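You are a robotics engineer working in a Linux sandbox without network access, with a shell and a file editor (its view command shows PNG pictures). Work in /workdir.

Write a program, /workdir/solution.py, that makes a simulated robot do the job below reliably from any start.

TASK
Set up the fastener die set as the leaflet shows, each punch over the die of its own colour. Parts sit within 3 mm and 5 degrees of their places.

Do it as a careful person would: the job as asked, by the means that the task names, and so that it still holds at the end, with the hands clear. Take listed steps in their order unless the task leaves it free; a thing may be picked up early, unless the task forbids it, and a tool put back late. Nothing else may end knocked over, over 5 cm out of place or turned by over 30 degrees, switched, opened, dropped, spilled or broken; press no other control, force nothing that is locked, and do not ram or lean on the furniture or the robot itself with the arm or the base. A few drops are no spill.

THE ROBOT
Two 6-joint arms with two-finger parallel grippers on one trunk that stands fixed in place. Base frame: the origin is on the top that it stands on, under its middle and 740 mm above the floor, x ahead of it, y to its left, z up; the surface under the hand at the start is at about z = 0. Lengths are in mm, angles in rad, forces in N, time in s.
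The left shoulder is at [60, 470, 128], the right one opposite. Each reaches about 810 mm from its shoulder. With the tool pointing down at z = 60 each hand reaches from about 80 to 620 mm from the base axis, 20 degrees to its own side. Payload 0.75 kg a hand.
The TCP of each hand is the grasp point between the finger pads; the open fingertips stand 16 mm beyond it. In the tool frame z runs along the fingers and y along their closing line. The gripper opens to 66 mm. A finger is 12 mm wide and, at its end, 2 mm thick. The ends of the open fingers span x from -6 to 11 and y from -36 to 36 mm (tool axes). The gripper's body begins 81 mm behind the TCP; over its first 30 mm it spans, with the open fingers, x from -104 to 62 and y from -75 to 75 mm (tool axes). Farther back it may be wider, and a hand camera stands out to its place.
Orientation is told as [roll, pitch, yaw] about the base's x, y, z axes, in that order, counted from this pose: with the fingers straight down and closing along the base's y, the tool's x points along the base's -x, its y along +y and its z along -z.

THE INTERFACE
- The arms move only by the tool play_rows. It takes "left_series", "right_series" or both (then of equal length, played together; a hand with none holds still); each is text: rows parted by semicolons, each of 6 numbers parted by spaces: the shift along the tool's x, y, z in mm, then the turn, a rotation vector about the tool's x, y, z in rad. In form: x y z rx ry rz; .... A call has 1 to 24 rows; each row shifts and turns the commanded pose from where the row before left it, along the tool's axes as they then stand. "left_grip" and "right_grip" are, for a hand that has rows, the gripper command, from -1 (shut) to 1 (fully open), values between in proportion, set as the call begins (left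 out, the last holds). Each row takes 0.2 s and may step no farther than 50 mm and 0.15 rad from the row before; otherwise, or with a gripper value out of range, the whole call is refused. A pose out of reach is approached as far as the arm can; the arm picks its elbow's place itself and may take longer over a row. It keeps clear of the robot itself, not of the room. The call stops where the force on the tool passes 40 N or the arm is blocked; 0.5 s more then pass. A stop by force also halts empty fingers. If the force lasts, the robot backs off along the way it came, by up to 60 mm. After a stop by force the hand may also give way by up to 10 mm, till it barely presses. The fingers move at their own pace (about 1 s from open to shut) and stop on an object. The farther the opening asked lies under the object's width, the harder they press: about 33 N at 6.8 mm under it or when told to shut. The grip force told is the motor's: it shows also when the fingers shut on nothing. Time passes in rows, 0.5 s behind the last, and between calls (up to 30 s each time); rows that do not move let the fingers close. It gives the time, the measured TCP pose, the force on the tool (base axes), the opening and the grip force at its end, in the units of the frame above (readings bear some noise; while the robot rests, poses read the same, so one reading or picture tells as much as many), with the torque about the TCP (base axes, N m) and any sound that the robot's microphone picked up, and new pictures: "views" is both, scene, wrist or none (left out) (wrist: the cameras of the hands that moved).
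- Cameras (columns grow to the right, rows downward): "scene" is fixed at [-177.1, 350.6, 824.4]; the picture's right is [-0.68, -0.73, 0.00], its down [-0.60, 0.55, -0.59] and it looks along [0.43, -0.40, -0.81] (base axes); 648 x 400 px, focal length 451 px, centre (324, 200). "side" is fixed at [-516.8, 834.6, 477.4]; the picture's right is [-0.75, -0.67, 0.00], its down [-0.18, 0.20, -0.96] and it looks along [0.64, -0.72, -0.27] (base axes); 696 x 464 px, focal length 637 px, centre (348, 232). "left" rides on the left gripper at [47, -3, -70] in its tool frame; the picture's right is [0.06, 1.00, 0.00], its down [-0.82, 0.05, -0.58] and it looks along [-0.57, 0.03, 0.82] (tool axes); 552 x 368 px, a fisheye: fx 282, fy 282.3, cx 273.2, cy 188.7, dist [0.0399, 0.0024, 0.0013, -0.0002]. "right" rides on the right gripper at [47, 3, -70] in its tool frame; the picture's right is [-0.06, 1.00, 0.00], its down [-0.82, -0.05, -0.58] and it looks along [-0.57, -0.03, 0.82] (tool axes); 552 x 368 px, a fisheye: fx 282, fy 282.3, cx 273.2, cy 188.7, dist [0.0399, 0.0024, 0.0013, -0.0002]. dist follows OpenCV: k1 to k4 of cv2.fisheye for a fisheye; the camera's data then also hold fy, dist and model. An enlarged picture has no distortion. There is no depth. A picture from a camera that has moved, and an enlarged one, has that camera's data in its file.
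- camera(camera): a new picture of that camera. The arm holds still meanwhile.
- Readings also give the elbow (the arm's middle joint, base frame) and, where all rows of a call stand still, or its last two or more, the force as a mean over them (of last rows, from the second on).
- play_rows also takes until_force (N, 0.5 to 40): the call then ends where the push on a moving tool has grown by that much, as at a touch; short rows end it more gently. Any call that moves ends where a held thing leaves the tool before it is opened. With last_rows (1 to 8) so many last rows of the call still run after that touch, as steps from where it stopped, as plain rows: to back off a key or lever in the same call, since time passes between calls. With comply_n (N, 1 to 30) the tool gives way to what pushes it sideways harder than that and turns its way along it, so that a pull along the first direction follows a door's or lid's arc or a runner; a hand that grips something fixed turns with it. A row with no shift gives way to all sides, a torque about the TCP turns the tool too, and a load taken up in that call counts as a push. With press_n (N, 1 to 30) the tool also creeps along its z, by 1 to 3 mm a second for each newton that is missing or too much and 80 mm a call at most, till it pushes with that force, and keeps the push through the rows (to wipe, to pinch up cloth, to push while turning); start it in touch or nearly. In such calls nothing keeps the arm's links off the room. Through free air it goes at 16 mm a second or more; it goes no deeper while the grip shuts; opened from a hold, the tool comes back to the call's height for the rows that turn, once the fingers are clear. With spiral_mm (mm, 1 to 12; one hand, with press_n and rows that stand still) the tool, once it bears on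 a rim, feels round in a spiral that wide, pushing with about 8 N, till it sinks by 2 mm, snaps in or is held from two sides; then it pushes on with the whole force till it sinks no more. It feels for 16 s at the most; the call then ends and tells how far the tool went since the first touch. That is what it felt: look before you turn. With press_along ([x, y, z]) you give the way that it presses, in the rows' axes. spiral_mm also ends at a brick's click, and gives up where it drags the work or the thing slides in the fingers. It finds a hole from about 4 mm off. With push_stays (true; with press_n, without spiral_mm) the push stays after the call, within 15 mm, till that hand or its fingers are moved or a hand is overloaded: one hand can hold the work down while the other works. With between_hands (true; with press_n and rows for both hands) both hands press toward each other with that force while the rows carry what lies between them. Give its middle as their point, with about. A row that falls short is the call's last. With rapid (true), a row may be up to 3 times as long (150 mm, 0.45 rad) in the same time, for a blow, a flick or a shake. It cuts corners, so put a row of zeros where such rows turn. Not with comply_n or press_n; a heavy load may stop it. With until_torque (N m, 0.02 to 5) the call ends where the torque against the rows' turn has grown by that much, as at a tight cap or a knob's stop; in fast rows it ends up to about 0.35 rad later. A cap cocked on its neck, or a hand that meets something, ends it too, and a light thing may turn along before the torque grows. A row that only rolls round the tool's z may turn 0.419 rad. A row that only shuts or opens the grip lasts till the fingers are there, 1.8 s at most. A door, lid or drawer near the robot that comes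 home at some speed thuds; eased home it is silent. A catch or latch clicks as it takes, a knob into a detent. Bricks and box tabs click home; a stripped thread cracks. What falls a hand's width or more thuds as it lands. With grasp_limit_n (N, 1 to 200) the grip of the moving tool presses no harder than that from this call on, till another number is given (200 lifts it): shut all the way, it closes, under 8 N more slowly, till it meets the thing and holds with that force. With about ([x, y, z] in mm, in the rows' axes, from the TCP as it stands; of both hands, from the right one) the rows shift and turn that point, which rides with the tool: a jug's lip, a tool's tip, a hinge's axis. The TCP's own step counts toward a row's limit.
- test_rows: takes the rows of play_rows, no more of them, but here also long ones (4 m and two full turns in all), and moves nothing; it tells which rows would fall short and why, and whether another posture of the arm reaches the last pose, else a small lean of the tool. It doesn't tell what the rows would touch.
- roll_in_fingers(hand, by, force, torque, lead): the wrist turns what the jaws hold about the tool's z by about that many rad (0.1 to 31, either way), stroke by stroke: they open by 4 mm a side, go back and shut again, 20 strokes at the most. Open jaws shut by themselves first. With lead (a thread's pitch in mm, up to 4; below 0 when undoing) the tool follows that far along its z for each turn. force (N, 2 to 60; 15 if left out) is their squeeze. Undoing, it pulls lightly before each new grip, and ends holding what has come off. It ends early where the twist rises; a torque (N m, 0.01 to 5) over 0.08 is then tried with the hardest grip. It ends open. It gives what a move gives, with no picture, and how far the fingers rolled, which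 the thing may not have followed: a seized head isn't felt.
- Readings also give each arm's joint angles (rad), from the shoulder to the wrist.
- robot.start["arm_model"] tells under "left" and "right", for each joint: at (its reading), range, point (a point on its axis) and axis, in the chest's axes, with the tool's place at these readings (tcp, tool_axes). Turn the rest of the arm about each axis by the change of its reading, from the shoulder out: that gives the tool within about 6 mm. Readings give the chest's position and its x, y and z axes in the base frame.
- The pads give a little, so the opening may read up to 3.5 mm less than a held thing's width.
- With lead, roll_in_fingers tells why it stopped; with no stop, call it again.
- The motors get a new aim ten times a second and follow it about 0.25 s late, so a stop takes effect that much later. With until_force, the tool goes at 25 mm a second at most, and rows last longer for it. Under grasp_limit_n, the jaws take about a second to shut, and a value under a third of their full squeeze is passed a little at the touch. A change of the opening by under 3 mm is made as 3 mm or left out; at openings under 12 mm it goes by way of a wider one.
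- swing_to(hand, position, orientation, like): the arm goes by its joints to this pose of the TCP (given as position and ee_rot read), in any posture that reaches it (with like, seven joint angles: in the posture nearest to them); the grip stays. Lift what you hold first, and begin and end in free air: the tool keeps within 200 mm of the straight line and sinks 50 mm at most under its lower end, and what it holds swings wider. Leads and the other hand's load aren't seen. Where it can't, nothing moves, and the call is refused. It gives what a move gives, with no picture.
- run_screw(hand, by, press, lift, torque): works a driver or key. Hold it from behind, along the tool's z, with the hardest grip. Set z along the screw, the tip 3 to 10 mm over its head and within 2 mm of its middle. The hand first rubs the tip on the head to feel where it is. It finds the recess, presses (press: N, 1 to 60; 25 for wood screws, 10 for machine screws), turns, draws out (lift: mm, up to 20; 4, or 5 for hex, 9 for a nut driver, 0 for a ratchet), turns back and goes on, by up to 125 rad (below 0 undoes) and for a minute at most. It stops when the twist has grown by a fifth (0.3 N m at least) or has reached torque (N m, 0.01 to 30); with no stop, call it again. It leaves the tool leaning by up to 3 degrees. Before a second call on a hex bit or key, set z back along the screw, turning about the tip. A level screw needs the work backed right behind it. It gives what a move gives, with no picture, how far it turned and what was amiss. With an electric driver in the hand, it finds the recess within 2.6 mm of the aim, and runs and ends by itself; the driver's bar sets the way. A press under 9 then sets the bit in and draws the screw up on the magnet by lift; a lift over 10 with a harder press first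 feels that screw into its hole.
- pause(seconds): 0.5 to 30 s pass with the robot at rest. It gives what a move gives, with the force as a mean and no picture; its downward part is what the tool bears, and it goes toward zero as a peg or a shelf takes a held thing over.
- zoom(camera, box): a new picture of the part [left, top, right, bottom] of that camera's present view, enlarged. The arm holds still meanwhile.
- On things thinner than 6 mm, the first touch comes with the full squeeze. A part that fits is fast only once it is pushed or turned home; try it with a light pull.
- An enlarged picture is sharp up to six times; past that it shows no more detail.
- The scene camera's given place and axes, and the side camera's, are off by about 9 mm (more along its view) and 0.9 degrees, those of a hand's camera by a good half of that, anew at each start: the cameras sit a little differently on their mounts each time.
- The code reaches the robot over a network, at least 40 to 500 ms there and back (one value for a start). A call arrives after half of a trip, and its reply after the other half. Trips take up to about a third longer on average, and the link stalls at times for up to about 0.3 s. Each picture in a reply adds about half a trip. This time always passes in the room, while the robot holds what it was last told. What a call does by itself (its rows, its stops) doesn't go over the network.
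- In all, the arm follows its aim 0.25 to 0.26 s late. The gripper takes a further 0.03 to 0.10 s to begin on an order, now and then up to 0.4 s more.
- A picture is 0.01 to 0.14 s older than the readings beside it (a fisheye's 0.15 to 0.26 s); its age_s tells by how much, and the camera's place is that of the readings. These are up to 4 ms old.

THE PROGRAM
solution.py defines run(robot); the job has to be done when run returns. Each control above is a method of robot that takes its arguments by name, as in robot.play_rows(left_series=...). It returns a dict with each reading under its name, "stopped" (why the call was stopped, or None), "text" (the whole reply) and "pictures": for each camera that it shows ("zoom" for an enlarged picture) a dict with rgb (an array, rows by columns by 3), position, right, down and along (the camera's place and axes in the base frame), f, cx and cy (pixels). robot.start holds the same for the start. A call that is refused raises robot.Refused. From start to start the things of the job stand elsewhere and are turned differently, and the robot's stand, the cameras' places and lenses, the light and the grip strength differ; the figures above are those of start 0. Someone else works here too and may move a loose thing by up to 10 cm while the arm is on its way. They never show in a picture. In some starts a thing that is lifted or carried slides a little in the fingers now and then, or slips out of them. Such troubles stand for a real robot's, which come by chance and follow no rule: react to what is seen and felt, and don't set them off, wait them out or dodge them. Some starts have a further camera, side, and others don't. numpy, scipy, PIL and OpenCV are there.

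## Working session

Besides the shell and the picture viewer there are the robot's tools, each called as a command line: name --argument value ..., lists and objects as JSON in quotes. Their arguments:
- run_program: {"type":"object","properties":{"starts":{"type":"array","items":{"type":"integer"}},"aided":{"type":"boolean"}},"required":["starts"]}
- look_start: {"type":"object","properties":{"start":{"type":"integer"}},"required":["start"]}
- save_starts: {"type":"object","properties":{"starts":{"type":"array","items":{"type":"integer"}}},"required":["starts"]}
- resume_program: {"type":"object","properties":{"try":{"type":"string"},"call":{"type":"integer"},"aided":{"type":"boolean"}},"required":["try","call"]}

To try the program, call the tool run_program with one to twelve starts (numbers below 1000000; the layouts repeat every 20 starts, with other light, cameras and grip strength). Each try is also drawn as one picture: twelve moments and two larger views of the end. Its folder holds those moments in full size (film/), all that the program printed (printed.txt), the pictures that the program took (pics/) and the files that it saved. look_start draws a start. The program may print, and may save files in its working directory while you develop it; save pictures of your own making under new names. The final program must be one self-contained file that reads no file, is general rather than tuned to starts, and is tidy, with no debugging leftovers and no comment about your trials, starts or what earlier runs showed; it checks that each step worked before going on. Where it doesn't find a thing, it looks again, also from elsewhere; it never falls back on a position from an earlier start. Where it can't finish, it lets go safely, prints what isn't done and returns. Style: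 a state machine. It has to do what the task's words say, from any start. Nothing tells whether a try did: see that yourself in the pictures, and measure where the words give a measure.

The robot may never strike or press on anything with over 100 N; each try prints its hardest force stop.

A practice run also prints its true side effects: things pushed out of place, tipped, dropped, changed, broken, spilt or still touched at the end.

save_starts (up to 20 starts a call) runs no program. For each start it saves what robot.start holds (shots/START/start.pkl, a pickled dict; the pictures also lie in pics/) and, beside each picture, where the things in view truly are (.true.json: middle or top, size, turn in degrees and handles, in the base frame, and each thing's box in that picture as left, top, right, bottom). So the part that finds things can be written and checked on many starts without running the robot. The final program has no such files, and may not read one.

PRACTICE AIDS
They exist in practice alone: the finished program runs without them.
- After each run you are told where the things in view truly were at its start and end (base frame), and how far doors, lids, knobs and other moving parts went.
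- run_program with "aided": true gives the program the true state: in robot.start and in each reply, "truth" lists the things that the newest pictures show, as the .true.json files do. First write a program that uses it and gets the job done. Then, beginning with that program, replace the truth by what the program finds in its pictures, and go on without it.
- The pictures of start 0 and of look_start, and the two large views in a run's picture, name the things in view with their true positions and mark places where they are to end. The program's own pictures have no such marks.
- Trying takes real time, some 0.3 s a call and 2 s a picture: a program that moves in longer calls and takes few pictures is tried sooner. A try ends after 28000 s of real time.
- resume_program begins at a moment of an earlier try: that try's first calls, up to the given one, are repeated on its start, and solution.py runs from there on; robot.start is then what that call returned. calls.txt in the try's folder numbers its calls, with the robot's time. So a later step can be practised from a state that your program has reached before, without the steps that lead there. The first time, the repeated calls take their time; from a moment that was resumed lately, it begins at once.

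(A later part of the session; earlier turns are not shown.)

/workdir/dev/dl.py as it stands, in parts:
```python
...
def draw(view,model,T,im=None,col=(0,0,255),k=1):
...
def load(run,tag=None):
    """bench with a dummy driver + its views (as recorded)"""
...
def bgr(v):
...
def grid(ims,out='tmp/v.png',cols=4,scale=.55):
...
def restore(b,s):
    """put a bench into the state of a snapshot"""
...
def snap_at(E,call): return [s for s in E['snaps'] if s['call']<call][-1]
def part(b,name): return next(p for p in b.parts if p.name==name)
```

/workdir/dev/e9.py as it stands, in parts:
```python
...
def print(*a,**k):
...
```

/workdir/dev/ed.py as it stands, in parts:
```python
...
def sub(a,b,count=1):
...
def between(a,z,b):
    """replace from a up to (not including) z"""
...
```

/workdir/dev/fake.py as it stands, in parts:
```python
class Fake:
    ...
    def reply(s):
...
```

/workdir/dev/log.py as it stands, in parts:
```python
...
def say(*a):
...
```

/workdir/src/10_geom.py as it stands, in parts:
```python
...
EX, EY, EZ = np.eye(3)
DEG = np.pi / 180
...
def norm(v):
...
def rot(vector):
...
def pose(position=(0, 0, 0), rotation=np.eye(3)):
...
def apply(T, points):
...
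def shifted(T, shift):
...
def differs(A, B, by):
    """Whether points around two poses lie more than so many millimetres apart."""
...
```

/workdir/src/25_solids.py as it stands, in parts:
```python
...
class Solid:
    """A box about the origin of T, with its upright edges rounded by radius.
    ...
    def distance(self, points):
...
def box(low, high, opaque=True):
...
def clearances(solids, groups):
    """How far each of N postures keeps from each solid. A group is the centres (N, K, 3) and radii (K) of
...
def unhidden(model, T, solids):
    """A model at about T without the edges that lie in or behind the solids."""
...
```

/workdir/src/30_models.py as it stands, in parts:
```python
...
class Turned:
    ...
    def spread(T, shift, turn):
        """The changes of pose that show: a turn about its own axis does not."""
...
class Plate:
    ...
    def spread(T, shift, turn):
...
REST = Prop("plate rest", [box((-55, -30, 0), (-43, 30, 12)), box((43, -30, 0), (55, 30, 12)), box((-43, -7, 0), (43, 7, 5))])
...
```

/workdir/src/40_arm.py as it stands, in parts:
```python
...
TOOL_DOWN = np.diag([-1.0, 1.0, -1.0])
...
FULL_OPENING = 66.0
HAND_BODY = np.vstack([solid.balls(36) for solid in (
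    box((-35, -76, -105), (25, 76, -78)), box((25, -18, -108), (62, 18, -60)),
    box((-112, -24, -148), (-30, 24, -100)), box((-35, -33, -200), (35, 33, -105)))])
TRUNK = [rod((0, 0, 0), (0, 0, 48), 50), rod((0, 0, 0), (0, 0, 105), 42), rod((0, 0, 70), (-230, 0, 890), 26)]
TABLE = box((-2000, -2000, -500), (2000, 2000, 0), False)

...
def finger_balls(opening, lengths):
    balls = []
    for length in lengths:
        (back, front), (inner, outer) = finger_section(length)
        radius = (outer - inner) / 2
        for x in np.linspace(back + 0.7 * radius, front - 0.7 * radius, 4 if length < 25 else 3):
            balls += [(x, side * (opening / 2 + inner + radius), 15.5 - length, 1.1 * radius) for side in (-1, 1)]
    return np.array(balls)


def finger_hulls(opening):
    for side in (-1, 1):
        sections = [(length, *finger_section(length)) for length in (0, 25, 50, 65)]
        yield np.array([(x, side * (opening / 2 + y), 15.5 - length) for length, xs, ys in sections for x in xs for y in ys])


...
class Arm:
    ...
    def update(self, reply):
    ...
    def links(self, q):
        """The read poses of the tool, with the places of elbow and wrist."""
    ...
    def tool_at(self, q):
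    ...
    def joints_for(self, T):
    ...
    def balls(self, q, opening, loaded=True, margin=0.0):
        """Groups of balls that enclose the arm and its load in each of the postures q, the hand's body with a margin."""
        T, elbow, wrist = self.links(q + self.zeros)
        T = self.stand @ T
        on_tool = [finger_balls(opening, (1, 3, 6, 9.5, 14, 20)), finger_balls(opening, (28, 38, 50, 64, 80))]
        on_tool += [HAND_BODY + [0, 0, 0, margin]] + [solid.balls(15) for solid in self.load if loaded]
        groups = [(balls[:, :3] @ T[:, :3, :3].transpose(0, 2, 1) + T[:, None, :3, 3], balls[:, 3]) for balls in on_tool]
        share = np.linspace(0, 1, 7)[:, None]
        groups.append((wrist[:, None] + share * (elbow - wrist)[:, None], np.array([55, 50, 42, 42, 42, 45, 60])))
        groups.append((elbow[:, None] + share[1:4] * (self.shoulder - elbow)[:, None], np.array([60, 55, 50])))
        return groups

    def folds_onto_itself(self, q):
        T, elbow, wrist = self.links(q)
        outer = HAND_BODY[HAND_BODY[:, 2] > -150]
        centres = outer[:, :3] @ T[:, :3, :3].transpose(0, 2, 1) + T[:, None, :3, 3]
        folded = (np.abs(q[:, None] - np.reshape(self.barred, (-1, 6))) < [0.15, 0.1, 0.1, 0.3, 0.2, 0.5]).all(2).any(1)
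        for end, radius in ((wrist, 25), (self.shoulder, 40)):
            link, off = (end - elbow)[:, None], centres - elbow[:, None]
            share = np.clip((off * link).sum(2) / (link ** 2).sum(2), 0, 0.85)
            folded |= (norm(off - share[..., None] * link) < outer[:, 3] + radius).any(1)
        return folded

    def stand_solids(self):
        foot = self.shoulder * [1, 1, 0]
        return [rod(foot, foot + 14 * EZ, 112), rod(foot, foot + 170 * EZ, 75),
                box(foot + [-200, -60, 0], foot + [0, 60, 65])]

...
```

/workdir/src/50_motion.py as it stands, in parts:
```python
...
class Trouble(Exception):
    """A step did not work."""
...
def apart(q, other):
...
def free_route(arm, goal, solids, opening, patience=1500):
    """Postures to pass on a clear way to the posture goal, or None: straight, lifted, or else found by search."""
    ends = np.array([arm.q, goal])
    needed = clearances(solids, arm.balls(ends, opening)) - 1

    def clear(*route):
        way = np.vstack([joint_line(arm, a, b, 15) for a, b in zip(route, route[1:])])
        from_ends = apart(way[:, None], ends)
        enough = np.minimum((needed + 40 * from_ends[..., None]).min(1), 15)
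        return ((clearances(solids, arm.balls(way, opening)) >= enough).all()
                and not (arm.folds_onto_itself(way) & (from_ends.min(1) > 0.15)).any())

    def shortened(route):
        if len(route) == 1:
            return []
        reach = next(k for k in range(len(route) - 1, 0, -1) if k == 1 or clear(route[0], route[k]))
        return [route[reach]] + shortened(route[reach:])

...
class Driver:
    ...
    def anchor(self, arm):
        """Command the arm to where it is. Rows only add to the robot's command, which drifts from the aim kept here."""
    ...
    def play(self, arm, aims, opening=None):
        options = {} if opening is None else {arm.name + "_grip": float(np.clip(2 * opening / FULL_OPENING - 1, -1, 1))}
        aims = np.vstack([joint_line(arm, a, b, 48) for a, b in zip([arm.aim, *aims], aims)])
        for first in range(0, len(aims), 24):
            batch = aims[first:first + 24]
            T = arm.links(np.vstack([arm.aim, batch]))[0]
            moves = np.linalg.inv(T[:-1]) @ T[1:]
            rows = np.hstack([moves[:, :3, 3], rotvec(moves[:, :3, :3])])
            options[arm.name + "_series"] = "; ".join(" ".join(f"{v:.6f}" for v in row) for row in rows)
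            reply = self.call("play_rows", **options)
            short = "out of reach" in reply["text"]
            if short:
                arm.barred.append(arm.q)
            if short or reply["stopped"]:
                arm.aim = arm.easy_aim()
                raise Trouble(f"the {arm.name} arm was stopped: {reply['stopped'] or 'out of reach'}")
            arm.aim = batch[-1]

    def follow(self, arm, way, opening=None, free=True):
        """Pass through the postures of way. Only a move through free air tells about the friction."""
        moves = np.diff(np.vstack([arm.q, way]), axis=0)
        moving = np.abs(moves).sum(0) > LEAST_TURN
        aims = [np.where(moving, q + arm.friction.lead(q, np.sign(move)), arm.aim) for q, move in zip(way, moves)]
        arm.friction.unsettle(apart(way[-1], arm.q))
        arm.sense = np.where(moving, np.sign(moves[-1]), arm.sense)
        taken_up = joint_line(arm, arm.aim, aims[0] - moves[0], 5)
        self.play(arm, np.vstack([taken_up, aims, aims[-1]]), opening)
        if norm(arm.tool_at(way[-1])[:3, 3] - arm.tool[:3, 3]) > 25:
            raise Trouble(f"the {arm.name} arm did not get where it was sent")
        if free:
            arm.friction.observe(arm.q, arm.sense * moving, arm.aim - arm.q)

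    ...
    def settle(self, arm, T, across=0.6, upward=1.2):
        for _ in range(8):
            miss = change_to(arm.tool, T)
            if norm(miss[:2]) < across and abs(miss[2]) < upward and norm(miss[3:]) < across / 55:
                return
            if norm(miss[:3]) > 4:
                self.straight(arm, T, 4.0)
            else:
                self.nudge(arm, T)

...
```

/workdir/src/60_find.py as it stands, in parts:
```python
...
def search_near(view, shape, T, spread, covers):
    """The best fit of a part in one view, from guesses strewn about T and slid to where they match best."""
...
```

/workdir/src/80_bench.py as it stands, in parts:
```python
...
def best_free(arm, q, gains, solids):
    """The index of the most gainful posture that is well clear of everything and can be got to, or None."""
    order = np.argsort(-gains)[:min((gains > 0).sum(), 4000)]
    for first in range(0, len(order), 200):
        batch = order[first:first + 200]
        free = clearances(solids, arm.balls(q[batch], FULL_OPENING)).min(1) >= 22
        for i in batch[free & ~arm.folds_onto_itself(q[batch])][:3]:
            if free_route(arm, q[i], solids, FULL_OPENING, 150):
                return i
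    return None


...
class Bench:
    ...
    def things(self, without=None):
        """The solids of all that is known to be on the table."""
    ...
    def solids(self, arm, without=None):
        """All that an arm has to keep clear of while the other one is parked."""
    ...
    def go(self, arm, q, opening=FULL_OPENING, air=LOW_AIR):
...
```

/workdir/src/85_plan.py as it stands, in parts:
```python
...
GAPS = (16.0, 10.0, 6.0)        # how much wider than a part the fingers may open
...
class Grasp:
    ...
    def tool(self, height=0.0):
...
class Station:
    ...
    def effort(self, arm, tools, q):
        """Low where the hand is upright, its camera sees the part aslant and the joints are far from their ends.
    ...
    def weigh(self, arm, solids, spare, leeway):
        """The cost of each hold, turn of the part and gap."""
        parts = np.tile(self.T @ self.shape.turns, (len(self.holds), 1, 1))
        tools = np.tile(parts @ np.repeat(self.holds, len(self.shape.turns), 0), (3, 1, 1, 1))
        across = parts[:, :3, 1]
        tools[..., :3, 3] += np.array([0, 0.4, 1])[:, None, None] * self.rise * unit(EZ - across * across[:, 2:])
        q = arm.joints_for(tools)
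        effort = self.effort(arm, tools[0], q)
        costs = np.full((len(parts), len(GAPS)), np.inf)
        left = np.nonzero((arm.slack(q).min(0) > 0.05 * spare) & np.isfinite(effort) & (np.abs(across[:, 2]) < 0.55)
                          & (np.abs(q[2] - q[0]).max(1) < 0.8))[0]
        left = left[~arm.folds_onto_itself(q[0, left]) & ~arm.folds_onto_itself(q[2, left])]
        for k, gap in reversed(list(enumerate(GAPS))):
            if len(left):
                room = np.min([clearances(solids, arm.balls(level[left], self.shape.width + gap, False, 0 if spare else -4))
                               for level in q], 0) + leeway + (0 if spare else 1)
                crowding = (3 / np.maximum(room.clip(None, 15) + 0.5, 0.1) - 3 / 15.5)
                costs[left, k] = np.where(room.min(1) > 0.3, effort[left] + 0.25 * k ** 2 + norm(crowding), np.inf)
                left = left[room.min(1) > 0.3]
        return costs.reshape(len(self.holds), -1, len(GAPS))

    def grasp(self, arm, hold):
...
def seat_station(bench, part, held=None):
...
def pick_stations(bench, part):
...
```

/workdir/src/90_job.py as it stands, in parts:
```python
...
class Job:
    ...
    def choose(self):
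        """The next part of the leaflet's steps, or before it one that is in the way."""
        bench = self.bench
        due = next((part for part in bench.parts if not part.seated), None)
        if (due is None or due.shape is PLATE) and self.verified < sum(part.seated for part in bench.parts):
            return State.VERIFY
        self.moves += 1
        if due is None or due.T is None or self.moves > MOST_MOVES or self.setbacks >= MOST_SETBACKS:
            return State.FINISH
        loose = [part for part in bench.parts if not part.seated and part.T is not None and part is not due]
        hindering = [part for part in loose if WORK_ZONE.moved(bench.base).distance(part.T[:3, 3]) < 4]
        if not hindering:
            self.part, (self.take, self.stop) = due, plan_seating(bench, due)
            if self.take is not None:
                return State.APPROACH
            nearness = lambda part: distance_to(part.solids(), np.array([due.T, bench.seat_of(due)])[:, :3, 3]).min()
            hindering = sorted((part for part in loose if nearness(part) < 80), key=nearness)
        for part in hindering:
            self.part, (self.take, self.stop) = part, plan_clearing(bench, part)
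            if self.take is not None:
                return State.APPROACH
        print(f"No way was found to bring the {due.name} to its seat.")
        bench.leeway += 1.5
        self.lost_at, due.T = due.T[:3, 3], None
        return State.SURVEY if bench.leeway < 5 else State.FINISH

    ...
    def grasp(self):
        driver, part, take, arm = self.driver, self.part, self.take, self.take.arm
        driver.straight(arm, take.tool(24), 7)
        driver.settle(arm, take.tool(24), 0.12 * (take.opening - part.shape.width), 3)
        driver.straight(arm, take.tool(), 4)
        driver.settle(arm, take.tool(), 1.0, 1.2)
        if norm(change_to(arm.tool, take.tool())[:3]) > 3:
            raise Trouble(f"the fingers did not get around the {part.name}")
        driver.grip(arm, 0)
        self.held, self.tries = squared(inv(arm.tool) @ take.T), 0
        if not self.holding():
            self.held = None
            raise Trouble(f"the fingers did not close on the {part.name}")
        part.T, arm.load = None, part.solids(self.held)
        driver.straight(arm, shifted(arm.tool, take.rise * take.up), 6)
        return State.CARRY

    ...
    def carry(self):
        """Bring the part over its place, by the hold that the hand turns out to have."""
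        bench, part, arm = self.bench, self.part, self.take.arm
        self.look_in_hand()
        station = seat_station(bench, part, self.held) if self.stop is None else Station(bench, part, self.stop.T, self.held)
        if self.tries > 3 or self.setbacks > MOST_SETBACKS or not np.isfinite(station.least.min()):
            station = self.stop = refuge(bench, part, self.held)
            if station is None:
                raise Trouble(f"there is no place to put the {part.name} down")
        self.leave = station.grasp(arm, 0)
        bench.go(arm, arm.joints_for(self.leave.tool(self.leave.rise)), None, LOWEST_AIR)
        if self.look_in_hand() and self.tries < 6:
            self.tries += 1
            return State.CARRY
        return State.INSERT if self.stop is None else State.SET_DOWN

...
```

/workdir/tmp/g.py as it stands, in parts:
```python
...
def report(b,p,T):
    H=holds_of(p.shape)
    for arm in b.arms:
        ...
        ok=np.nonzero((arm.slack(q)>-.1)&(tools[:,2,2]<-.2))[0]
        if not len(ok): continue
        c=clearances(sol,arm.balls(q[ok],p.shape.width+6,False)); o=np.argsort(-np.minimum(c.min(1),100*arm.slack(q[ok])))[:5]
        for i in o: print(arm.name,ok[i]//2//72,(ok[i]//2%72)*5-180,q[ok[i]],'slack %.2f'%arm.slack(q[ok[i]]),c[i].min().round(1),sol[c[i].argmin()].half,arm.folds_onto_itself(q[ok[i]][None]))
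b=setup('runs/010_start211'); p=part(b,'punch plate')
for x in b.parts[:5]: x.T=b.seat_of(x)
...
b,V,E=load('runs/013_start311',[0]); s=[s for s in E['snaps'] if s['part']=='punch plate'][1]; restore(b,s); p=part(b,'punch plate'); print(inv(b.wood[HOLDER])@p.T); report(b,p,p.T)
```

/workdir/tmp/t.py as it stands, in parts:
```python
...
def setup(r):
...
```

run_program --starts '[308]' --aided true

```text
start 308: the program ran to its end; ended at 134 s after 292 calls; force stops 0; side effects: none; picture: runs/018_start308/film.png
truly, at the start (base frame, mm): snap die middle [34.0, 100.0, 12.0], turned 111.0 degrees; snap punch middle [53.0, -350.0, 19.0], turned -123.0 degrees; eyelet die middle [284.0, 34.0, 12.0], turned 146.0 degrees; eyelet punch middle [110.0, 23.0, 31.0], turned 100.0 degrees; rivet die middle [163.0, 244.0, 12.0], turned -13.0 degrees; rivet punch middle [181.0, -4.0, 19.0], turned -22.0 degrees; die spring middle [163.0, 168.0, 20.0], turned -33.0 degrees; die spring middle [-47.0, 163.0, 20.0], turned 10.0 degrees; punch plate middle [69.0, -119.0, 18.0], turned -19.0 degrees; punch holder middle [200.0, -240.0, 17.0], turned -90.0 degrees; plate rest middle [100.0, -270.0, 6.0], turned -90.0 degrees
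truly, at the end (base frame, mm): snap die middle [34.0, 100.0, 12.0], turned 111.0 degrees; snap punch middle [53.0, -350.0, 19.0], turned -123.0 degrees; eyelet die middle [284.0, 34.0, 12.0], turned 146.0 degrees; eyelet punch middle [110.0, 23.0, 31.0], turned 100.0 degrees; rivet die middle [163.0, 244.0, 12.0], turned -13.0 degrees; rivet punch middle [181.0, -4.0, 19.0], turned -22.0 degrees; die spring middle [163.0, 168.0, 20.0], turned -33.0 degrees; die spring middle [-47.0, 163.0, 20.0], turned 10.0 degrees; punch plate middle [69.0, -119.0, 18.0], turned -19.0 degrees; plate rest middle [100.0, -270.0, 6.0], turned -90.0 degrees; punch holder middle [200.0, -240.0, 17.0], turned -90.0 degrees
```

```bash
cd /workdir && cat > tmp/h2.py <<'EOF'
import re,sys
D={}
for l in open(sys.argv[1]+'/say.txt'):
    if '|' not in l: continue
    h,t=l.split('|',1); _,op,az,z,lean,yaw=map(int,h.split())
    m=re.search(r'row 2: (.*?); short by ([\d.]+)',t)
    D.setdefault((op,az,yaw),{}).setdefault(lean,[]).append('  - ' if 'row 1:' in t else ' ok ' if not m else '%3d%s'%(70+float(m[2]),'b' if 'body' in m[1] else 'j' if 'joint' in m[1] else '?'))
for k,v in D.items(): print(k,' | '.join('%d: '%l+' '.join(x) for l,x in v.items()))
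EOF
python tmp/h2.py runs/018_start308
```

```text
(66, 90, 0) 0: 136b 135b 127b 122b  ok   ok  | 20: 120b 123b 125b 125b  ok   ok  | 40: 119b 128b 129b 129b  ok   ok  | 60: 119b 129b 129b 128b  ok   ok  | 75: 124b 129b 129b 126b  ok    - 
(66, 90, 90) 0: 171b 170b 166b 152b  94b  ok  | 20: 154b 154b 152b 151b  ok   ok  | 40: 150b 150b 150b 103b  ok   ok  | 60: 143b 143b 143b 111b  ok   ok  | 75: 137b 137b 135b 119b   -    - 
(25, 90, 0) 0: 140b 139b 129b 124b  ok   ok  | 20: 123b 125b 127b 127b  ok   ok  | 40: 120b 130b 130b 130b  ok   ok  | 60: 120b 130b 130b 129b  ok   ok  | 75: 125b 130b 130b 128b  ok    - 
(25, 90, 45) 0: 154b 154b 142b 130b  74b  ok  | 20: 135b 130b 130b 130b  ok   ok  | 40: 127b 132b 132b 131b  ok   ok  | 60: 130b 131b 131b 125b  ok   ok  | 75: 129b 129b 130b 128b  ok    - 
(25, 90, 90) 0: 152b 151b 146b 132b  74b  ok  | 20: 134b 134b 134b 132b  ok   ok  | 40: 130b 134b 134b 134b  ok   ok  | 60: 130b 134b 134b 120b  ok   ok  | 75: 132b 132b 132b 125b   -    - 
(25, 90, 135) 0: 157b 156b 147b 130b  ok   ok  | 20: 137b 137b 133b 128b  ok   ok  | 40: 128b 131b 131b 131b  ok   ok  | 60: 126b 131b 131b 129b  ok   ok  | 75: 130b 130b 130b 127b   -    - 
(25, 90, 170) 0: 152b 142b 135b 123b  ok   ok  | 20: 124b 124b 124b 123b  ok   ok  | 40: 120b 125b 127b 127b  ok   ok  | 60: 119b 128b 128b 128b  ok   ok  | 75: 119b 128b 128b 127b   -    - 
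(25, 0, 0) 20: 122b 125b 126b 126b  ok   ok  | 60: 120b 130b 130b 127b  ok   ok 
(25, 0, 90) 20: 135b 135b 133b 129b  ok   ok  | 60: 126b 130b 130b 116b  ok   ok 
(25, 45, 0) 20: 128b 130b 132b 132b  ok   ok  | 60: 126b 136b 136b 133b  ok   ok 
(25, 45, 90) 20: 141b 140b 139b 137b  ok   ok  | 60: 136b 139b 139b 125b  ok   ok 
(25, 135, 0) 20: 135b 129b 128b 128b  ok   ok  | 60: 121b 131b 131b 130b  ok   ok 
(25, 135, 90) 20: 136b 135b 134b 131b  ok   ok  | 60: 131b 134b 134b 128b  ok   ok 
```

```bash
cd /workdir && cat > tmp/h3.py <<'EOF'
exec(open('dev/dl.py').read())
import re
from scipy.optimize import least_squares
S=[]
for l in open('runs/018_start308/say.txt'):
    if '|' not in l: continue
    h,t=l.split('|',1); _,op,az,z,lean,yaw=map(int,h.split()); m=re.search(r'row 2: (.*?); short by ([\d.]+)',t)
    if 'row 1:' in t: continue
    r=70+float(m[2]) if m else 70
    S.append((op,az,z,lean,yaw,bool(m),pose(rotation=rot(az*DEG*EZ))@pose((r,0,z),rot(lean*DEG*EY)@TOOL_DOWN@rot(yaw*DEG*EZ))))
B={op:np.vstack([finger_balls(op,(1,3,6,9.5,14,20,28,38,50,64,80))]) for op in (25,66)}
def res(p):
    so=Solid(pose((0,0,p[0])),(p[1],p[1],p[2]),min(p[3],p[1])); 
    d=np.array([(so.distance(apply(T,B[op][:,:3]))-B[op][:,3]).min()-p[4] for op,az,z,lean,yaw,hit,T in S])
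    return np.where([s[5] for s in S],d,np.minimum(d,0))
r=least_squares(res,[50,70,20,60,45],loss='soft_l1'); print(r.x); e=res(r.x); print(np.percentile(e,[0,5,25,50,75,95,100]))
for s,x in zip(S,e):
    if abs(x)>4: print(s[:6],round(x),end='; ')
EOF
python tmp/h3.py
```

```text
[59.64 90.73 17.03 77.82 21.48]
[-10.43  -5.    -1.18   0.     0.98   2.66  16.3 ]
(66, 90, 25, 0, 90, True) -5; (66, 90, 25, 20, 90, True) -4; (66, 90, 40, 0, 90, True) -4; (66, 90, 130, 0, 90, True) 16; (66, 90, 130, 60, 90, False) -6; (25, 90, 25, 0, 135, True) -7; (25, 90, 25, 20, 45, True) -4; (25, 90, 25, 20, 90, True) -5; (25, 90, 25, 20, 135, True) -7; (25, 90, 25, 20, 170, True) -10; (25, 90, 40, 0, 135, True) -5; (25, 90, 40, 0, 170, True) -8; (25, 90, 40, 20, 45, True) -9; (25, 90, 40, 20, 90, True) -4; (25, 90, 40, 20, 135, True) -5; (25, 90, 40, 20, 170, True) -9; (25, 90, 60, 0, 45, True) -5; (25, 90, 60, 0, 170, True) -5; (25, 90, 60, 20, 45, True) -6; (25, 90, 60, 20, 170, True) -4; (25, 90, 130, 0, 45, True) 16; (25, 90, 130, 0, 90, True) 16; (25, 135, 25, 20, 0, True) 7; (25, 135, 25, 20, 90, True) -8; (25, 135, 40, 20, 90, True) -8; (25, 135, 60, 20, 90, True) -6; (25, 135, 90, 20, 90, True) -5; 
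```

```bash
cd /workdir && cat > tmp/e1.py <<'EOF'
exec(open('dev/ed.py').read())
between('''    def folds_onto_itself(self, q):''','''    def stand_solids''','''    def own_room(self, q, opening):
        """How far the hand keeps from its own arm, and from where the robot will not let it go."""
        T, elbow, wrist = self.links(q)
        centres, radii = carried(finger_balls(opening, (1, 6, 14, 28, 50, 80)), T)
        rooms = [GUARDED_FOOT.distance(centres - self.shoulder * [1, 1, 0]) - radii - 22]
        rooms += [30 * (np.abs(q[:, None] - np.reshape(self.barred, (-1, 6))) / [0.15, 0.1, 0.1, 0.3, 0.2, 0.5] - 1).max(2)]
        centres, radii = carried(HAND_BODY[HAND_BODY[:, 2] > -150], T)
        for end, radius in ((wrist, 15), (self.shoulder, 30)):
            link, off = (end - elbow)[:, None], centres - elbow[:, None]
            share = np.clip((off * link).sum(2) / (link ** 2).sum(2), 0, 0.85)
            rooms.append(norm(off - share[..., None] * link) - radii - radius)
        return np.hstack(rooms).min(1)

    def room(self, q, solids, opening, loaded=True, margin=0.0):
        """How far each of the postures q keeps from each solid, and last from the arm itself."""
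        return np.c_[clearances(solids, self.balls(q, opening, loaded, margin)), self.own_room(q, opening)]

''')
sub('''groups = [(balls[:, :3] @ T[:, :3, :3].transpose(0, 2, 1) + T[:, None, :3, 3], balls[:, 3]) for balls in on_tool]''','''groups = [carried(balls, T) for balls in on_tool]''')
sub('''def finger_hulls(opening):''','''def carried(balls, T):
    """The centres and radii of balls that ride on the tool, for each of its poses T."""
    return balls[:, :3] @ T[:, :3, :3].transpose(0, 2, 1) + T[:, None, :3, 3], balls[:, 3]


def finger_hulls(opening):''')
sub('''TABLE = box(''','''GUARDED_FOOT = Solid(pose(60 * EZ), (91, 91, 17), 78)       # of an arm: the robot keeps its fingers well off this
TABLE = box(''')
sub('needed = clearances(solids, arm.balls(ends, opening)) - 1','needed = arm.room(ends, solids, opening) - 1')
between('''        from_ends = apart(way[:, None], ends)''','''    def shortened''','''        enough = np.minimum((needed + 40 * apart(way[:, None], ends)[..., None]).min(1), 15)
        return (arm.room(way, solids, opening) >= enough).all()

''')
sub('''        free = clearances(solids, arm.balls(q[batch], FULL_OPENING)).min(1) >= 22
        for i in batch[free & ~arm.folds_onto_itself(q[batch])][:3]:''','''        for i in batch[arm.room(q[batch], solids, FULL_OPENING).min(1) >= 22][:3]:''')
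sub('''        left = left[~arm.folds_onto_itself(q[0, left]) & ~arm.folds_onto_itself(q[2, left])]
''','')
sub('clearances(solids, arm.balls(level[left], self.shape.width + gap, False, 0 if spare else -4))','arm.room(level[left], solids, self.shape.width + gap, False, 0 if spare else -4)')
between('''            short = "out of reach" in reply["text"]''','''    def follow(''','''            arm.aim = batch[-1]
            if reply["stopped"]:
                arm.aim = arm.q
                raise Trouble(f"the {arm.name} arm was stopped: {reply['stopped']}")
            if "out of reach" in reply["text"]:
                self.anchor(arm)
                if differs(T[-1], arm.links(arm.q)[0], 15):
                    arm.barred.append(arm.q)
                    raise Trouble(f"the {arm.name} arm was sent out of its reach")

''')
sub('take.tool())[:3]) > 3:','take.tool())[:3]) > 3 + self.bench.leeway:')
sub('bench.leeway += 1.5','bench.leeway += 2')
sub('bench.leeway < 5 ','bench.leeway < 9 ')
EOF
python tmp/e1.py; grep -B9 -A2 '!! [IRC]' runs/016_start313/say.txt | cut -c1-120 | head -40;  grep -B4 -A9 '!! CARRY' runs/016_start311/say.txt | cut -c1-120;grep -B3 -A1 'No way' runs/016_start308/say.txt | cut -c1-120
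```

```text
259   straight z=51.0 [ 2.1  2.6  3.   0.8 -0.3 -0.2] F [2.  5.8 5.3]
260   straight z=51.0 [ 2.4  2.5  2.5  0.9 -0.3 -0.1] F [1.3 5.2 2.2]
261   straight z=51.0 [ 2.3  2.3  2.4  0.7 -0.3 -0. ] F [1.2 2.6 2.9]
262   straight z=51.0 [ 2.5  2.1  2.   0.7 -0.3 -0. ] F [ 4.3 14.5  4.9]
266   settle [ 2.5  1.7  1.6  0.2 -0.2  0. ] F [3.3 7.9 4.2]
267   straight z=42.5 [ 2.4  2.3  5.2  0.5 -0.1 -0.5] F [ 4.   7.4 11.2]
268   straight z=42.5 [ 4.3  4.4  5.2  1.6 -0.3 -0.2] F [ 5.8 20.5  2.9]
269   straight z=42.5 [ 4.4  4.4  5.1  1.3 -0.3 -0.1] F [4.1 5.6 3. ]
270   straight z=42.5 [ 4.6  4.3  5.1  1.1 -0.3 -0.3] F [ 6.1 21.5  7.7]
270 !! INSERT: the snap die did not slide into its seat
270 == RECOVER snap die t=506 cpu=26
273   straight z=137.6 [ 1.8 -6.6 -6.8 -2.1  0.6 -0.7] F [ 0.3  1.6 -4.8]
--
288   straight z=51.2 [-7.1  3.3  7.2  0.7 -0.2  1.1] F [-3.8  3.3 11.2]
289   straight z=51.2 [-7.4  4.2  6.   1.1 -0.   0.6] F [-4.5  7.5 12.5]
290   straight z=51.2 [-7.4  4.   5.9  1.2 -0.2  1.1] F [-3.9 10.7 13. ]
291   straight z=51.2 [-7.5  4.   5.8  1.1 -0.3  1.2] F [-4.3 11.  12.6]
291   settle [-7.5  4.   5.8  1.1 -0.3  1.2] F [-4.3 11.  12.6]
292   straight z=42.7 [-8.5  6.7 12.1  2.   0.2  0.4] F [-2.7 16.6 21.2]
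293   straight z=42.7 [-10.7   8.4  11.9   2.2  -0.2   1.3] F [-4.6 18.5 18.1]
294   straight z=42.7 [-10.6   8.2  11.8   2.   -0.4   1.4] F [-4.8 12.7 15.4]
295   straight z=42.7 [-10.6   8.5  12.    2.4  -0.4   1.2] F [-2.4 24.6 20.1]
295 !! INSERT: the snap die did not slide into its seat
295 == RECOVER snap die t=555 cpu=27
298 !! RECOVER: the right arm did not get where it was sent
298 == RECOVER snap die t=562 cpu=27
301   straight z=150.0 [  0.7  -8.3 -19.4  -3.6  -0.1  -0.7] F [-1.2 -8.9 -2.5]
611   grip 0 17.6
612   straight z=86.1 [ 0.6  0.2 -0.6 -0.1  0.  -0.1] F [ 0.7  0.  -4.8]
612 == CARRY rivet punch t=1040 cpu=56
614   sight rivet punch v147 sup 0.92 seen 0.60 [-0.1  0.1  0.3  0.7  0.9 -0. ]
616 !! CARRY: the right arm was stopped: stopped in row 8 (right hand): the held thing left the tool; the commanded pose
616 == RECOVER rivet punch t=1045 cpu=56
620   grip 25.0 25.0
621   straight z=150.0 [-0.1 -0.2  1.2  0.1 -0.1 -0. ] F [ 1.   0.5 -3.9]
621 == SURVEY  t=1051 cpu=56
646 == FIND_PARTS  t=1085 cpu=57
658   recog [160, 161, 162] [ 450. -145.   20.] 2 None
658   finish black 4 [ 452. -145.    9.] [-0.94  0.05 -0.02]
658   recog [160, 161, 162] [ 450. -145.   20.] 191 (np.float64(0.57), 'rivet punch')
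658   found rivet punch [ 444. -137.    9.] 90 ['punch holder', 'plate rest']
505   straight z=86.3 [ 0.3  1.4  2.  -0.1 -0.  -0.2] F [ 0.8 -0.2 -4.3]
507   sight rivet punch v136 sup 0.89 seen 1.00 [-0.4  1.8 -0.5 -0.2  0.2  0. ]
507 == CHOOSE  t=1004 cpu=46
507 !! No way was found to bring the punch plate to its seat.
507 == SURVEY punch plate t=1004 cpu=46
```

```bash
cd /workdir && cat > tmp/h.py <<'EOF'
exec(open('dev/dl.py').read())
run='runs/016_start313'; b,V,E=load(run,[0]); L=pickle.load(open(run+'/log.pkl','rb')); a=b.arms[1]
for i in (250,252,259,270,273,277,280,288,295,298,301,303,305,307):
    restore(b,snap_at(E,i)); d=L[i][2]
    if 'right_position' not in d: continue
    a.update(d); S=b.solids(a); G=a.balls(a.q,20); T,e,w=a.links(a.q)
    print(i,L[i][0],round(d['t']),a.q,T[:3,3].round(),w.round(),e.round(),[(k,int(c.argmin()),round(c.min())) for k,c in enumerate(clearances(S,[g])[0] for g in G) if c.min()<25 and k>0],a.force)
print([(k,s.T[:3,3].round(),s.half.round()) for k,s in enumerate(S) if k in (7,8,9)])
EOF
python tmp/h.py; ls runs/016_start313/film | head -20; grep -n "plan\|== [SIR]" runs/016_start313/say.txt | head -20
```

```text
00_0s.png
01_39s.png
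02_80s.png
03_144s.png
04_201s.png
05_291s.png
06_414s.png
07_570s.png
08_744s.png
09_921s.png
10_1078s.png
11_1250s.png
13:57 == SURVEY  t=131 cpu=6
40:228   plan snap die right beta 9 open 36.0 stop None
53:254 == INSERT snap die t=479 cpu=26
67:270 == RECOVER snap die t=506 cpu=26
72:279 == INSERT snap die t=520 cpu=27
90:295 == RECOVER snap die t=555 cpu=27
92:298 == RECOVER snap die t=562 cpu=27
97:307 == INSERT snap die t=575 cpu=27
117:329 == RELEASE snap die t=626 cpu=28
122:334   plan eyelet die left beta 0 open 36.0 stop None
135:358 == INSERT eyelet die t=683 cpu=30
143:372 == RELEASE eyelet die t=704 cpu=30
148:377   plan rivet die left beta -5 open 36.0 stop None
161:393 == INSERT rivet die t=744 cpu=32
169:403 == RELEASE rivet die t=759 cpu=32
174:408   plan left spring right beta -9 open 37.6 stop None
187:433 == INSERT left spring t=812 cpu=34
200:453 == RELEASE left spring t=849 cpu=34
205:458   plan right spring left beta -19 open 37.6 stop None
219:483 == INSERT right spring t=908 cpu=36Traceback (most recent call last):
  File "/workdir/tmp/h.py", line 6, in <module>
    a.update(d); S=b.solids(a); G=a.balls(a.q,20); T,e,w=a.links(a.q)
                                  ~~~~~~~^^^^^^^^
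  File "/workdir/src/40_arm.py", line 174, in balls
    groups = [carried(balls, T) for balls in on_tool]
              ~~~~~~~^^^^^^^^^^
  File "/workdir/src/40_arm.py", line 36, in carried
    return balls[:, :3] @ T[:, :3, :3].transpose(0, 2, 1) + T[:, None, :3, 3], balls[:, 3]
                          ~^^^^^^^^^^^
IndexError: too many indices for array: array is 2-dimensional, but 3 were indexed
```

```bash
cd /workdir && sed -i 's/a.balls(a.q,20)/a.balls(a.q[None],20)/' tmp/h.py && python tmp/h.py; python -c "
import cv2
a=cv2.imread('runs/016_start313/film/07_570s.png'); print(a.shape); cv2.imwrite('tmp/v.png',a)"
```

```text
252 play_rows 478 [1.42 0.63 1.15 0.12 1.22 2.5 ] [122.  74.  76.] [139.  43. 272.] [  94. -247.  335.] [(1, 22, -1), (4, 18, 22)] [0.  0.9 2. ]
259 play_rows 486 [1.42 0.66 1.18 0.11 1.16 2.5 ] [124.  76.  55.] [140.  44. 251.] [  95. -242.  329.] [(1, 22, -1), (2, 22, 21), (4, 18, 21)] [2.  5.8 5.3]
270 play_rows 507 [1.42 0.66 1.2  0.11 1.13 2.5 ] [125.  76.  48.] [140.  42. 245.] [  96. -242.  329.] [(1, 22, -1), (2, 22, 14), (4, 18, 21)] [ 6.1 21.5  7.7]
273 play_rows 514 [1.41 0.61 1.   0.11 1.42 2.53] [127.  69. 132.] [144.  43. 329.] [  95. -253.  341.] [(4, 18, 23)] [ 0.3  1.6 -4.8]
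277 play_rows 519 [1.43 0.66 1.14 0.12 1.23 2.51] [117.  73.  66.] [135.  47. 263.] [  93. -242.  330.] [(1, 22, -7), (4, 18, 21)] [1.4 8.8 3.1]
280 play_rows 522 [1.43 0.65 1.16 0.13 1.19 2.5 ] [116.  75.  62.] [135.  45. 259.] [  93. -243.  331.] [(1, 22, -6), (4, 18, 21)] [-0.1 12.3  6.4]
288 play_rows 535 [1.43 0.66 1.16 0.12 1.18 2.48] [115.  77.  59.] [133.  46. 256.] [  92. -242.  330.] [(1, 22, -4), (4, 18, 21)] [-3.8  3.3 11.2]
295 play_rows 556 [1.43 0.65 1.19 0.12 1.13 2.48] [114.  80.  55.] [131.  43. 251.] [  91. -243.  331.] [(1, 22, -6), (2, 8, 20), (4, 18, 21)] [-2.4 24.6 20.1]
298 play_rows 562 [1.42 0.62 1.   0.11 1.42 2.51] [123.  69. 124.] [141.  46. 321.] [  95. -250.  337.] [(4, 18, 22)] [ 0.5  1.6 -4.8]
301 play_rows 568 [1.41 0.65 0.93 0.09 1.57 2.54] [127.  54. 132.] [144.  52. 331.] [  97. -245.  332.] [(4, 18, 21)] [-1.2 -8.9 -2.5]
305 play_rows 574 [1.42 0.65 1.14 0.12 1.23 2.51] [120.  73.  68.] [138.  46. 265.] [  94. -243.  330.] [(1, 22, -4), (4, 18, 21)] [ 1.1 10.1 10.4]
[(7, array([ 0.,  0., 24.]), array([50., 50., 24.])), (8, array([ 0.,  0., 52.]), array([42., 42., 52.])), (9, array([-115.,    0.,  480.]), array([ 26.,  26., 426.]))]
(400, 640, 3)
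```

View /workdir/tmp/v.png

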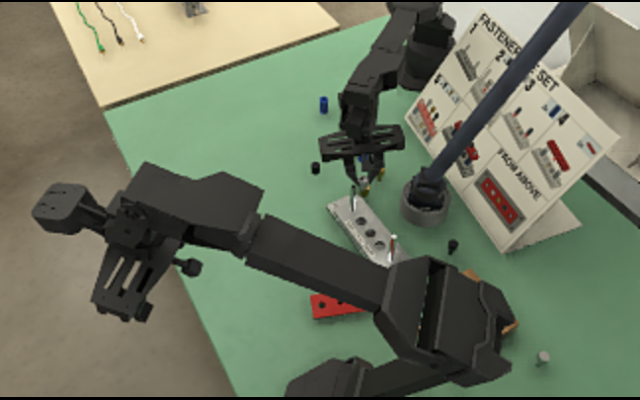

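```bash
cd /workdir && cat > tmp/h.py <<'EOF'
exec(open('dev/dl.py').read())
run='runs/016_start313'; b,V,E=load(run,[0]); a=b.arms[1]
s=snap_at(E,256); restore(b,s); p=part(b,'snap die'); S=seat_station(b,p,s['held']); print(S.costs[a][0].min(1).round(1))
sol=b.solids(a,p)
for h in (0,14,24,35):
    T=np.array([shifted(S.T@t@S.holds[0],h*EZ) for t in p.shape.turns]); q=a.joints_for(T)
    print(h,a.room(q,sol,36,False)[:,22].round().astype(int)); print(h,a.room(q,sol,20,False)[:,22].round().astype(int))
print(q[:,2]); print(a.room(a.joints_for(S.T@S.holds),sol,36,False).round())
run='runs/016_start308'; b,V,E=load(run,[0])
for c in (300,508,545): restore(b,snap_at(E,c)); print(part(b,'punch plate').T[:3].T.ravel())
L=pickle.load(open(run+'/log.pkl','rb')); last=None
for i,(n,k,d) in enumerate(L[:560]):
    for t in d.get('truth') or []:
        if t['name']=='punch plate' and t['centre']!=last: last=t['centre']; print(i,last,t['tilt'])
EOF
python tmp/h.py
```

```text
[inf 8.8 7.1 6.1 5.2 4.5 inf inf inf inf inf inf inf inf inf inf 1.7 2.  2.5 3.  3.6 inf inf inf inf inf inf inf inf inf inf inf inf inf inf inf]
0 [  0   0   1   2   4   4  -2  -8 -14 -17 -12 -15 -13 -11  -6  -1   4   5   5   5   5  -1  -6 -11 -12 -15 -11 -17 -13  -7  -1   4   3   2   1   0]
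0 [  0   0   1   2   4   2  -3  -8 -11 -12 -10 -11 -17 -15 -13  -9  -4   2   5   3  -3  -9 -13 -14 -18 -12 -10 -13 -12  -8  -3   2   3   2   1   0]
14 [ 13  13  14  14  10   4  -1  -7 -13 -16 -11 -15 -13 -11  -6  -1   4  10  16  11   5  -1  -6 -11 -12 -15 -11 -17 -13  -7  -3   2   8  14  13  13]
14 [ 13  13  14  12   7   3  -1  -5  -8  -9  -7 -11 -13 -11 -13  -9  -4   2   8   3  -3  -9 -13 -11 -13 -11  -8 -10  -9  -6  -3   1   6  12  13  13]
24 [ 22  23  20  15  10   5  -1  -6 -10 -10  -9 -13 -11 -11  -6  -1   4  10  16  11   5  -1  -6 -11 -11 -13 -10 -11 -10  -8  -4   1   7  13  20  22]
24 [ 22  20  16  12   8   3  -1  -4  -7  -7  -6 -10 -11 -11 -13  -9  -4   2   8   3  -3  -9 -13 -11 -11 -11  -7  -8  -7  -7  -5  -1   4  10  17  20]
35 [ 25  24  20  15  10   5   0  -5  -6  -6  -9  -9 -10 -11  -6  -1   5  11  17  12   6   0  -6 -11 -11  -9  -9  -7  -7  -8  -6  -1   4  11  18  24]
35 [ 23  20  17  13   9   5   2  -1  -2  -2  -3  -5  -6 -11 -11  -7  -1   4   9   5  -1  -7 -11 -11  -6  -5  -3  -3  -4  -5  -4  -1   3   8  15  20]
[0.48 0.58 0.68 0.76 0.83 0.9  0.96 1.02 1.07 1.1  1.14 1.16 1.17 1.18 1.17 1.16 1.14 1.11 1.07 1.03 0.97 0.91 0.85 0.77 0.69 0.6  0.5  0.37 0.2  0.2  0.2  0.2  0.2
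 0.2  0.2  0.33]
[[23. 25. 25. 25. 25. 25. 25. 25. 19. 25. 25. 25. 25. 25. 25. 25. 25. 25. 18. 25. 10.  1. -0. 18. 25.  6. 25. 25. 25. 25. 25. 25. 25. 25. 25. 25. 25. 25. 25. 25. 25.
  25. 25. 25. 25. 25. 25. 25. 25. 25. 25. 25. 25. 25. 33.]]
[  -0.94    0.32   -0.11   -0.32   -0.95   -0.05   -0.13   -0.01    0.99   72.84 -119.38   17.31]Traceback (most recent call last):
  File "/workdir/tmp/h.py", line 10, in <module>
    for c in (300,508,545): restore(b,snap_at(E,c)); print(part(b,'punch plate').T[:3].T.ravel())
                                                           ~~~~~~~~~~~~~~~~~~~~~~~^^^^
TypeError: 'NoneType' object is not subscriptable
```

```bash
cd /workdir && cat > tmp/e1.py <<'EOF'
exec(open('dev/ed.py').read())
between('''        for k, gap in reversed(list(enumerate(GAPS))):''','''        return costs.reshape''','''        room = np.full((len(left), len(solids) + 1), 15.0)
        for k, gap in reversed(list(enumerate(GAPS + (-2.0,)))):
            for level in q:
                clear = arm.room(level[left], solids, self.shape.width + gap, False, 0 if spare else -4)
                room = np.minimum(room, clear + leeway + (0 if spare else 1))
            left, room = left[room.min(1) > 0.3], room[room.min(1) > 0.3]
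            if gap > 0:
                costs[left, k] = effort[left] + 0.25 * k ** 2 + (2 + self.care) * norm(1 / (room + 0.5) - 1 / 15.5)
''')
sub("4 if length < 25 else 3):","4):")
sub("(28, 38, 50, 64, 80)","(26, 33, 42, 52, 65, 80)")
sub('''        self.leave = station.grasp(arm, 0)
''','''        station.costs[arm] += self.tries * bench.chance.random(station.costs[arm].shape)     # try again another way
        self.leave = station.grasp(arm, 0)
''')
sub('''            if norm(miss[:3]) > 4:
                self.straight''','''            if norm(miss[:3]) > 4 and attempt > 2:
                raise Trouble(f"something holds the {arm.name} hand back")
            if norm(miss[:3]) > 4:
                self.straight''')
sub('''        for _ in range(8):
            miss =''','''        for attempt in range(8):
            miss =''')
EOF
python tmp/e1.py; cat > tmp/h.py <<'EOF'
exec(open('tmp/g.py').read().split('b=setup(\'runs/010_start211')[0])
run='runs/016_start313'; b,V,E=load(run,[0]); a=b.arms[1]
s=snap_at(E,256); restore(b,s); p=part(b,'snap die'); S=seat_station(b,p,s['held']); print(S.costs[a][0].min(1).round(1))
run='runs/016_start308'; b,V,E=load(run,[0])
for c in (507,545): restore(b,snap_at(E,c)); p=part(b,'punch plate'); print(p.T[:3].T.ravel(), [s.least.min() for s in pick_stations(b,p)],seat_station(b,p).least.min()); report(b,p,p.T) if c<510 else 0; print(b.wood[REST][:3].T.ravel())
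L=pickle.load(open(run+'/log.pkl','rb')); last=None
for i,(n,k,d) in enumerate(L[:560]):
    for t in d.get('truth') or []:
        if t['name']=='punch plate' and t['centre']!=last: last=t['centre']; print(i,last,t['tilt'])
EOF
python tmp/h.py
```

```text
[ inf 10.   8.3  7.3  6.4  6.   inf  inf  inf  inf  inf  inf  inf  inf  inf  inf  inf  3.8  3.7  4.5  inf  inf  inf  inf  inf  inf  inf  inf  inf  inf  inf  inf  inf
  inf  inf  inf]
[  -0.94    0.32   -0.11   -0.32   -0.95   -0.05   -0.13   -0.01    0.99   72.84 -119.38   17.31] [np.float64(inf)] 0.06709535857243171Traceback (most recent call last):
  File "/workdir/tmp/h.py", line 5, in <module>
    for c in (507,545): restore(b,snap_at(E,c)); p=part(b,'punch plate'); print(p.T[:3].T.ravel(), [s.least.min() for s in pick_stations(b,p)],seat_station(b,p).least.min()); report(b,p,p.T) if c<510 else 0; print(b.wood[REST][:3].T.ravel())
                                                                                                                                                                               ~~~~~~^^^^^^^^^
  File "<string>", line 10, in report
AttributeError: 'Arm' object has no attribute 'folds_onto_itself'
```

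```bash
cd /workdir && sed -i 's/,arm.folds_onto_itself(q\[ok\[i\]\]\[None\])//; s/clearances(sol,arm.balls(q\[ok\],p.shape.width+6,False))/arm.room(q[ok],sol,p.shape.width+6,False); sol=sol+[GUARDED_FOOT]/; s/\[:5\]$/[:3]/' tmp/g.py && python tmp/h.py | tail -n +3
```

```text
[  -0.94    0.32   -0.11   -0.32   -0.95   -0.05   -0.13   -0.01    0.99   72.84 -119.38   17.31] [np.float64(inf)] 0.06709535857243171
left 3 -10 [ 1.63  0.81  0.99 -0.27  1.19  1.35] slack 0.41 -3.6 [88. 34. 11.]
left 1 -10 [ 1.64  0.88  0.86 -0.28  1.32  1.33] slack 0.31 -3.7 [88. 34. 11.]
left 0 -10 [ 1.65  0.99  0.66 -0.29  1.49  1.3 ] slack 0.11 -4.0 [88. 34. 11.]
right 3 0 [ 1.64  0.09  2.18 -0.24  0.75 -0.94] slack 0.47 -0.0 [88. 34. 11.]
right 4 5 [ 1.57  0.07  2.21 -0.11  0.69  2.02] slack 0.44 -0.1 [88. 34. 11.]
right 3 -5 [ 1.59  0.07  2.2  -0.11  0.7  -1.09] slack 0.45 -0.1 [88. 34. 11.]
[   0.      1.     -0.     -1.      0.      0.      0.      0.      1.    103.65 -270.62   -0.  ]
[  -0.94    0.32   -0.12   -0.32   -0.95   -0.07   -0.13   -0.02    0.99   72.85 -118.34   17.48] [np.float64(inf)] 0.06709535857243171
[  -0.      1.      0.     -1.     -0.     -0.     -0.     -0.      1.    104.13 -270.2    -0.  ]
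0 [69.0, -119.0, 18.0] 8
558 [68.0, -118.0, 19.0] 8
```

```bash
cd /workdir && grep -A60 "658   found" runs/016_start311/say.txt | grep -E "sight|plan" | cut -c1-100; cat > tmp/a.py <<'EOF'
exec(open('dev/dl.py').read())
ims=[]
for arg in sys.argv[1:]:
    run,ids=arg.split(':'); ids=[int(i) for i in ids.split(',')]
    b,V,E=load('runs/'+run,ids)
    for v in V:
        s=snap_at(E,v.meta['call']); nx=[x for x in E['snaps'] if x['call']>=v.meta['call']]
        name=s['part'] or next((x['part'] for x in nx if x['part']),None); restore(b,nx[0] if nx else s); im=bgr(v)
        if name:
            p=part(b,name)
            if p.T is None and nx[0]['held'] is None: restore(b,s)
            T=v.arm.tool_at(v.q)@s['held'] if s['held'] is not None and v.tag!='release' else p.T if p.T is not None else b.base@p.seat
            f=search_near(v,p.shape,T,p.shape.spread(T,3,.08),b.things(p))
            im=draw(v,unhidden(p.shape.edges,T,b.things(p)),f.T,im); cv2.putText(im,'%.2f'%f.support,(5,55),0,.8,(0,255,255),2)
        cv2.putText(im,'%d %s'%(v.index,v.tag),(5,25),0,.8,(0,255,255),2); ims.append(im)
grid(ims,scale=.7)
EOF
python tmp/a.py 016_start311:160,161,163,165 013_start315:175,284 013_start302:153,178
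```

```text
658   plan rivet punch right beta 55 open 25.0 stop None
663   sight rivet punch v163 sup 0.88 seen 1.00 [ 0.1  0.2  0.2 -0.  -0.   0. ]
678   sight rivet punch v164 sup 0.93 seen 0.58 [-0.3  0.6  0.5 -0.1 -0.1 -0.2]
683   sight rivet punch v165 sup 0.92 seen 0.61 [ 0.2  0.3 -1.8  1.1 -0.8 -0. ]
687   sight rivet punch v167 sup 0.94 seen 0.62 [ 0.4  0.2 -0.3 -0.1 -0.1 -0. ]
704   sight rivet punch v168 sup 0.93 seen 1.00 [-0.1 -0.3  0.7 -0.2 -0.1 -0. ]
```

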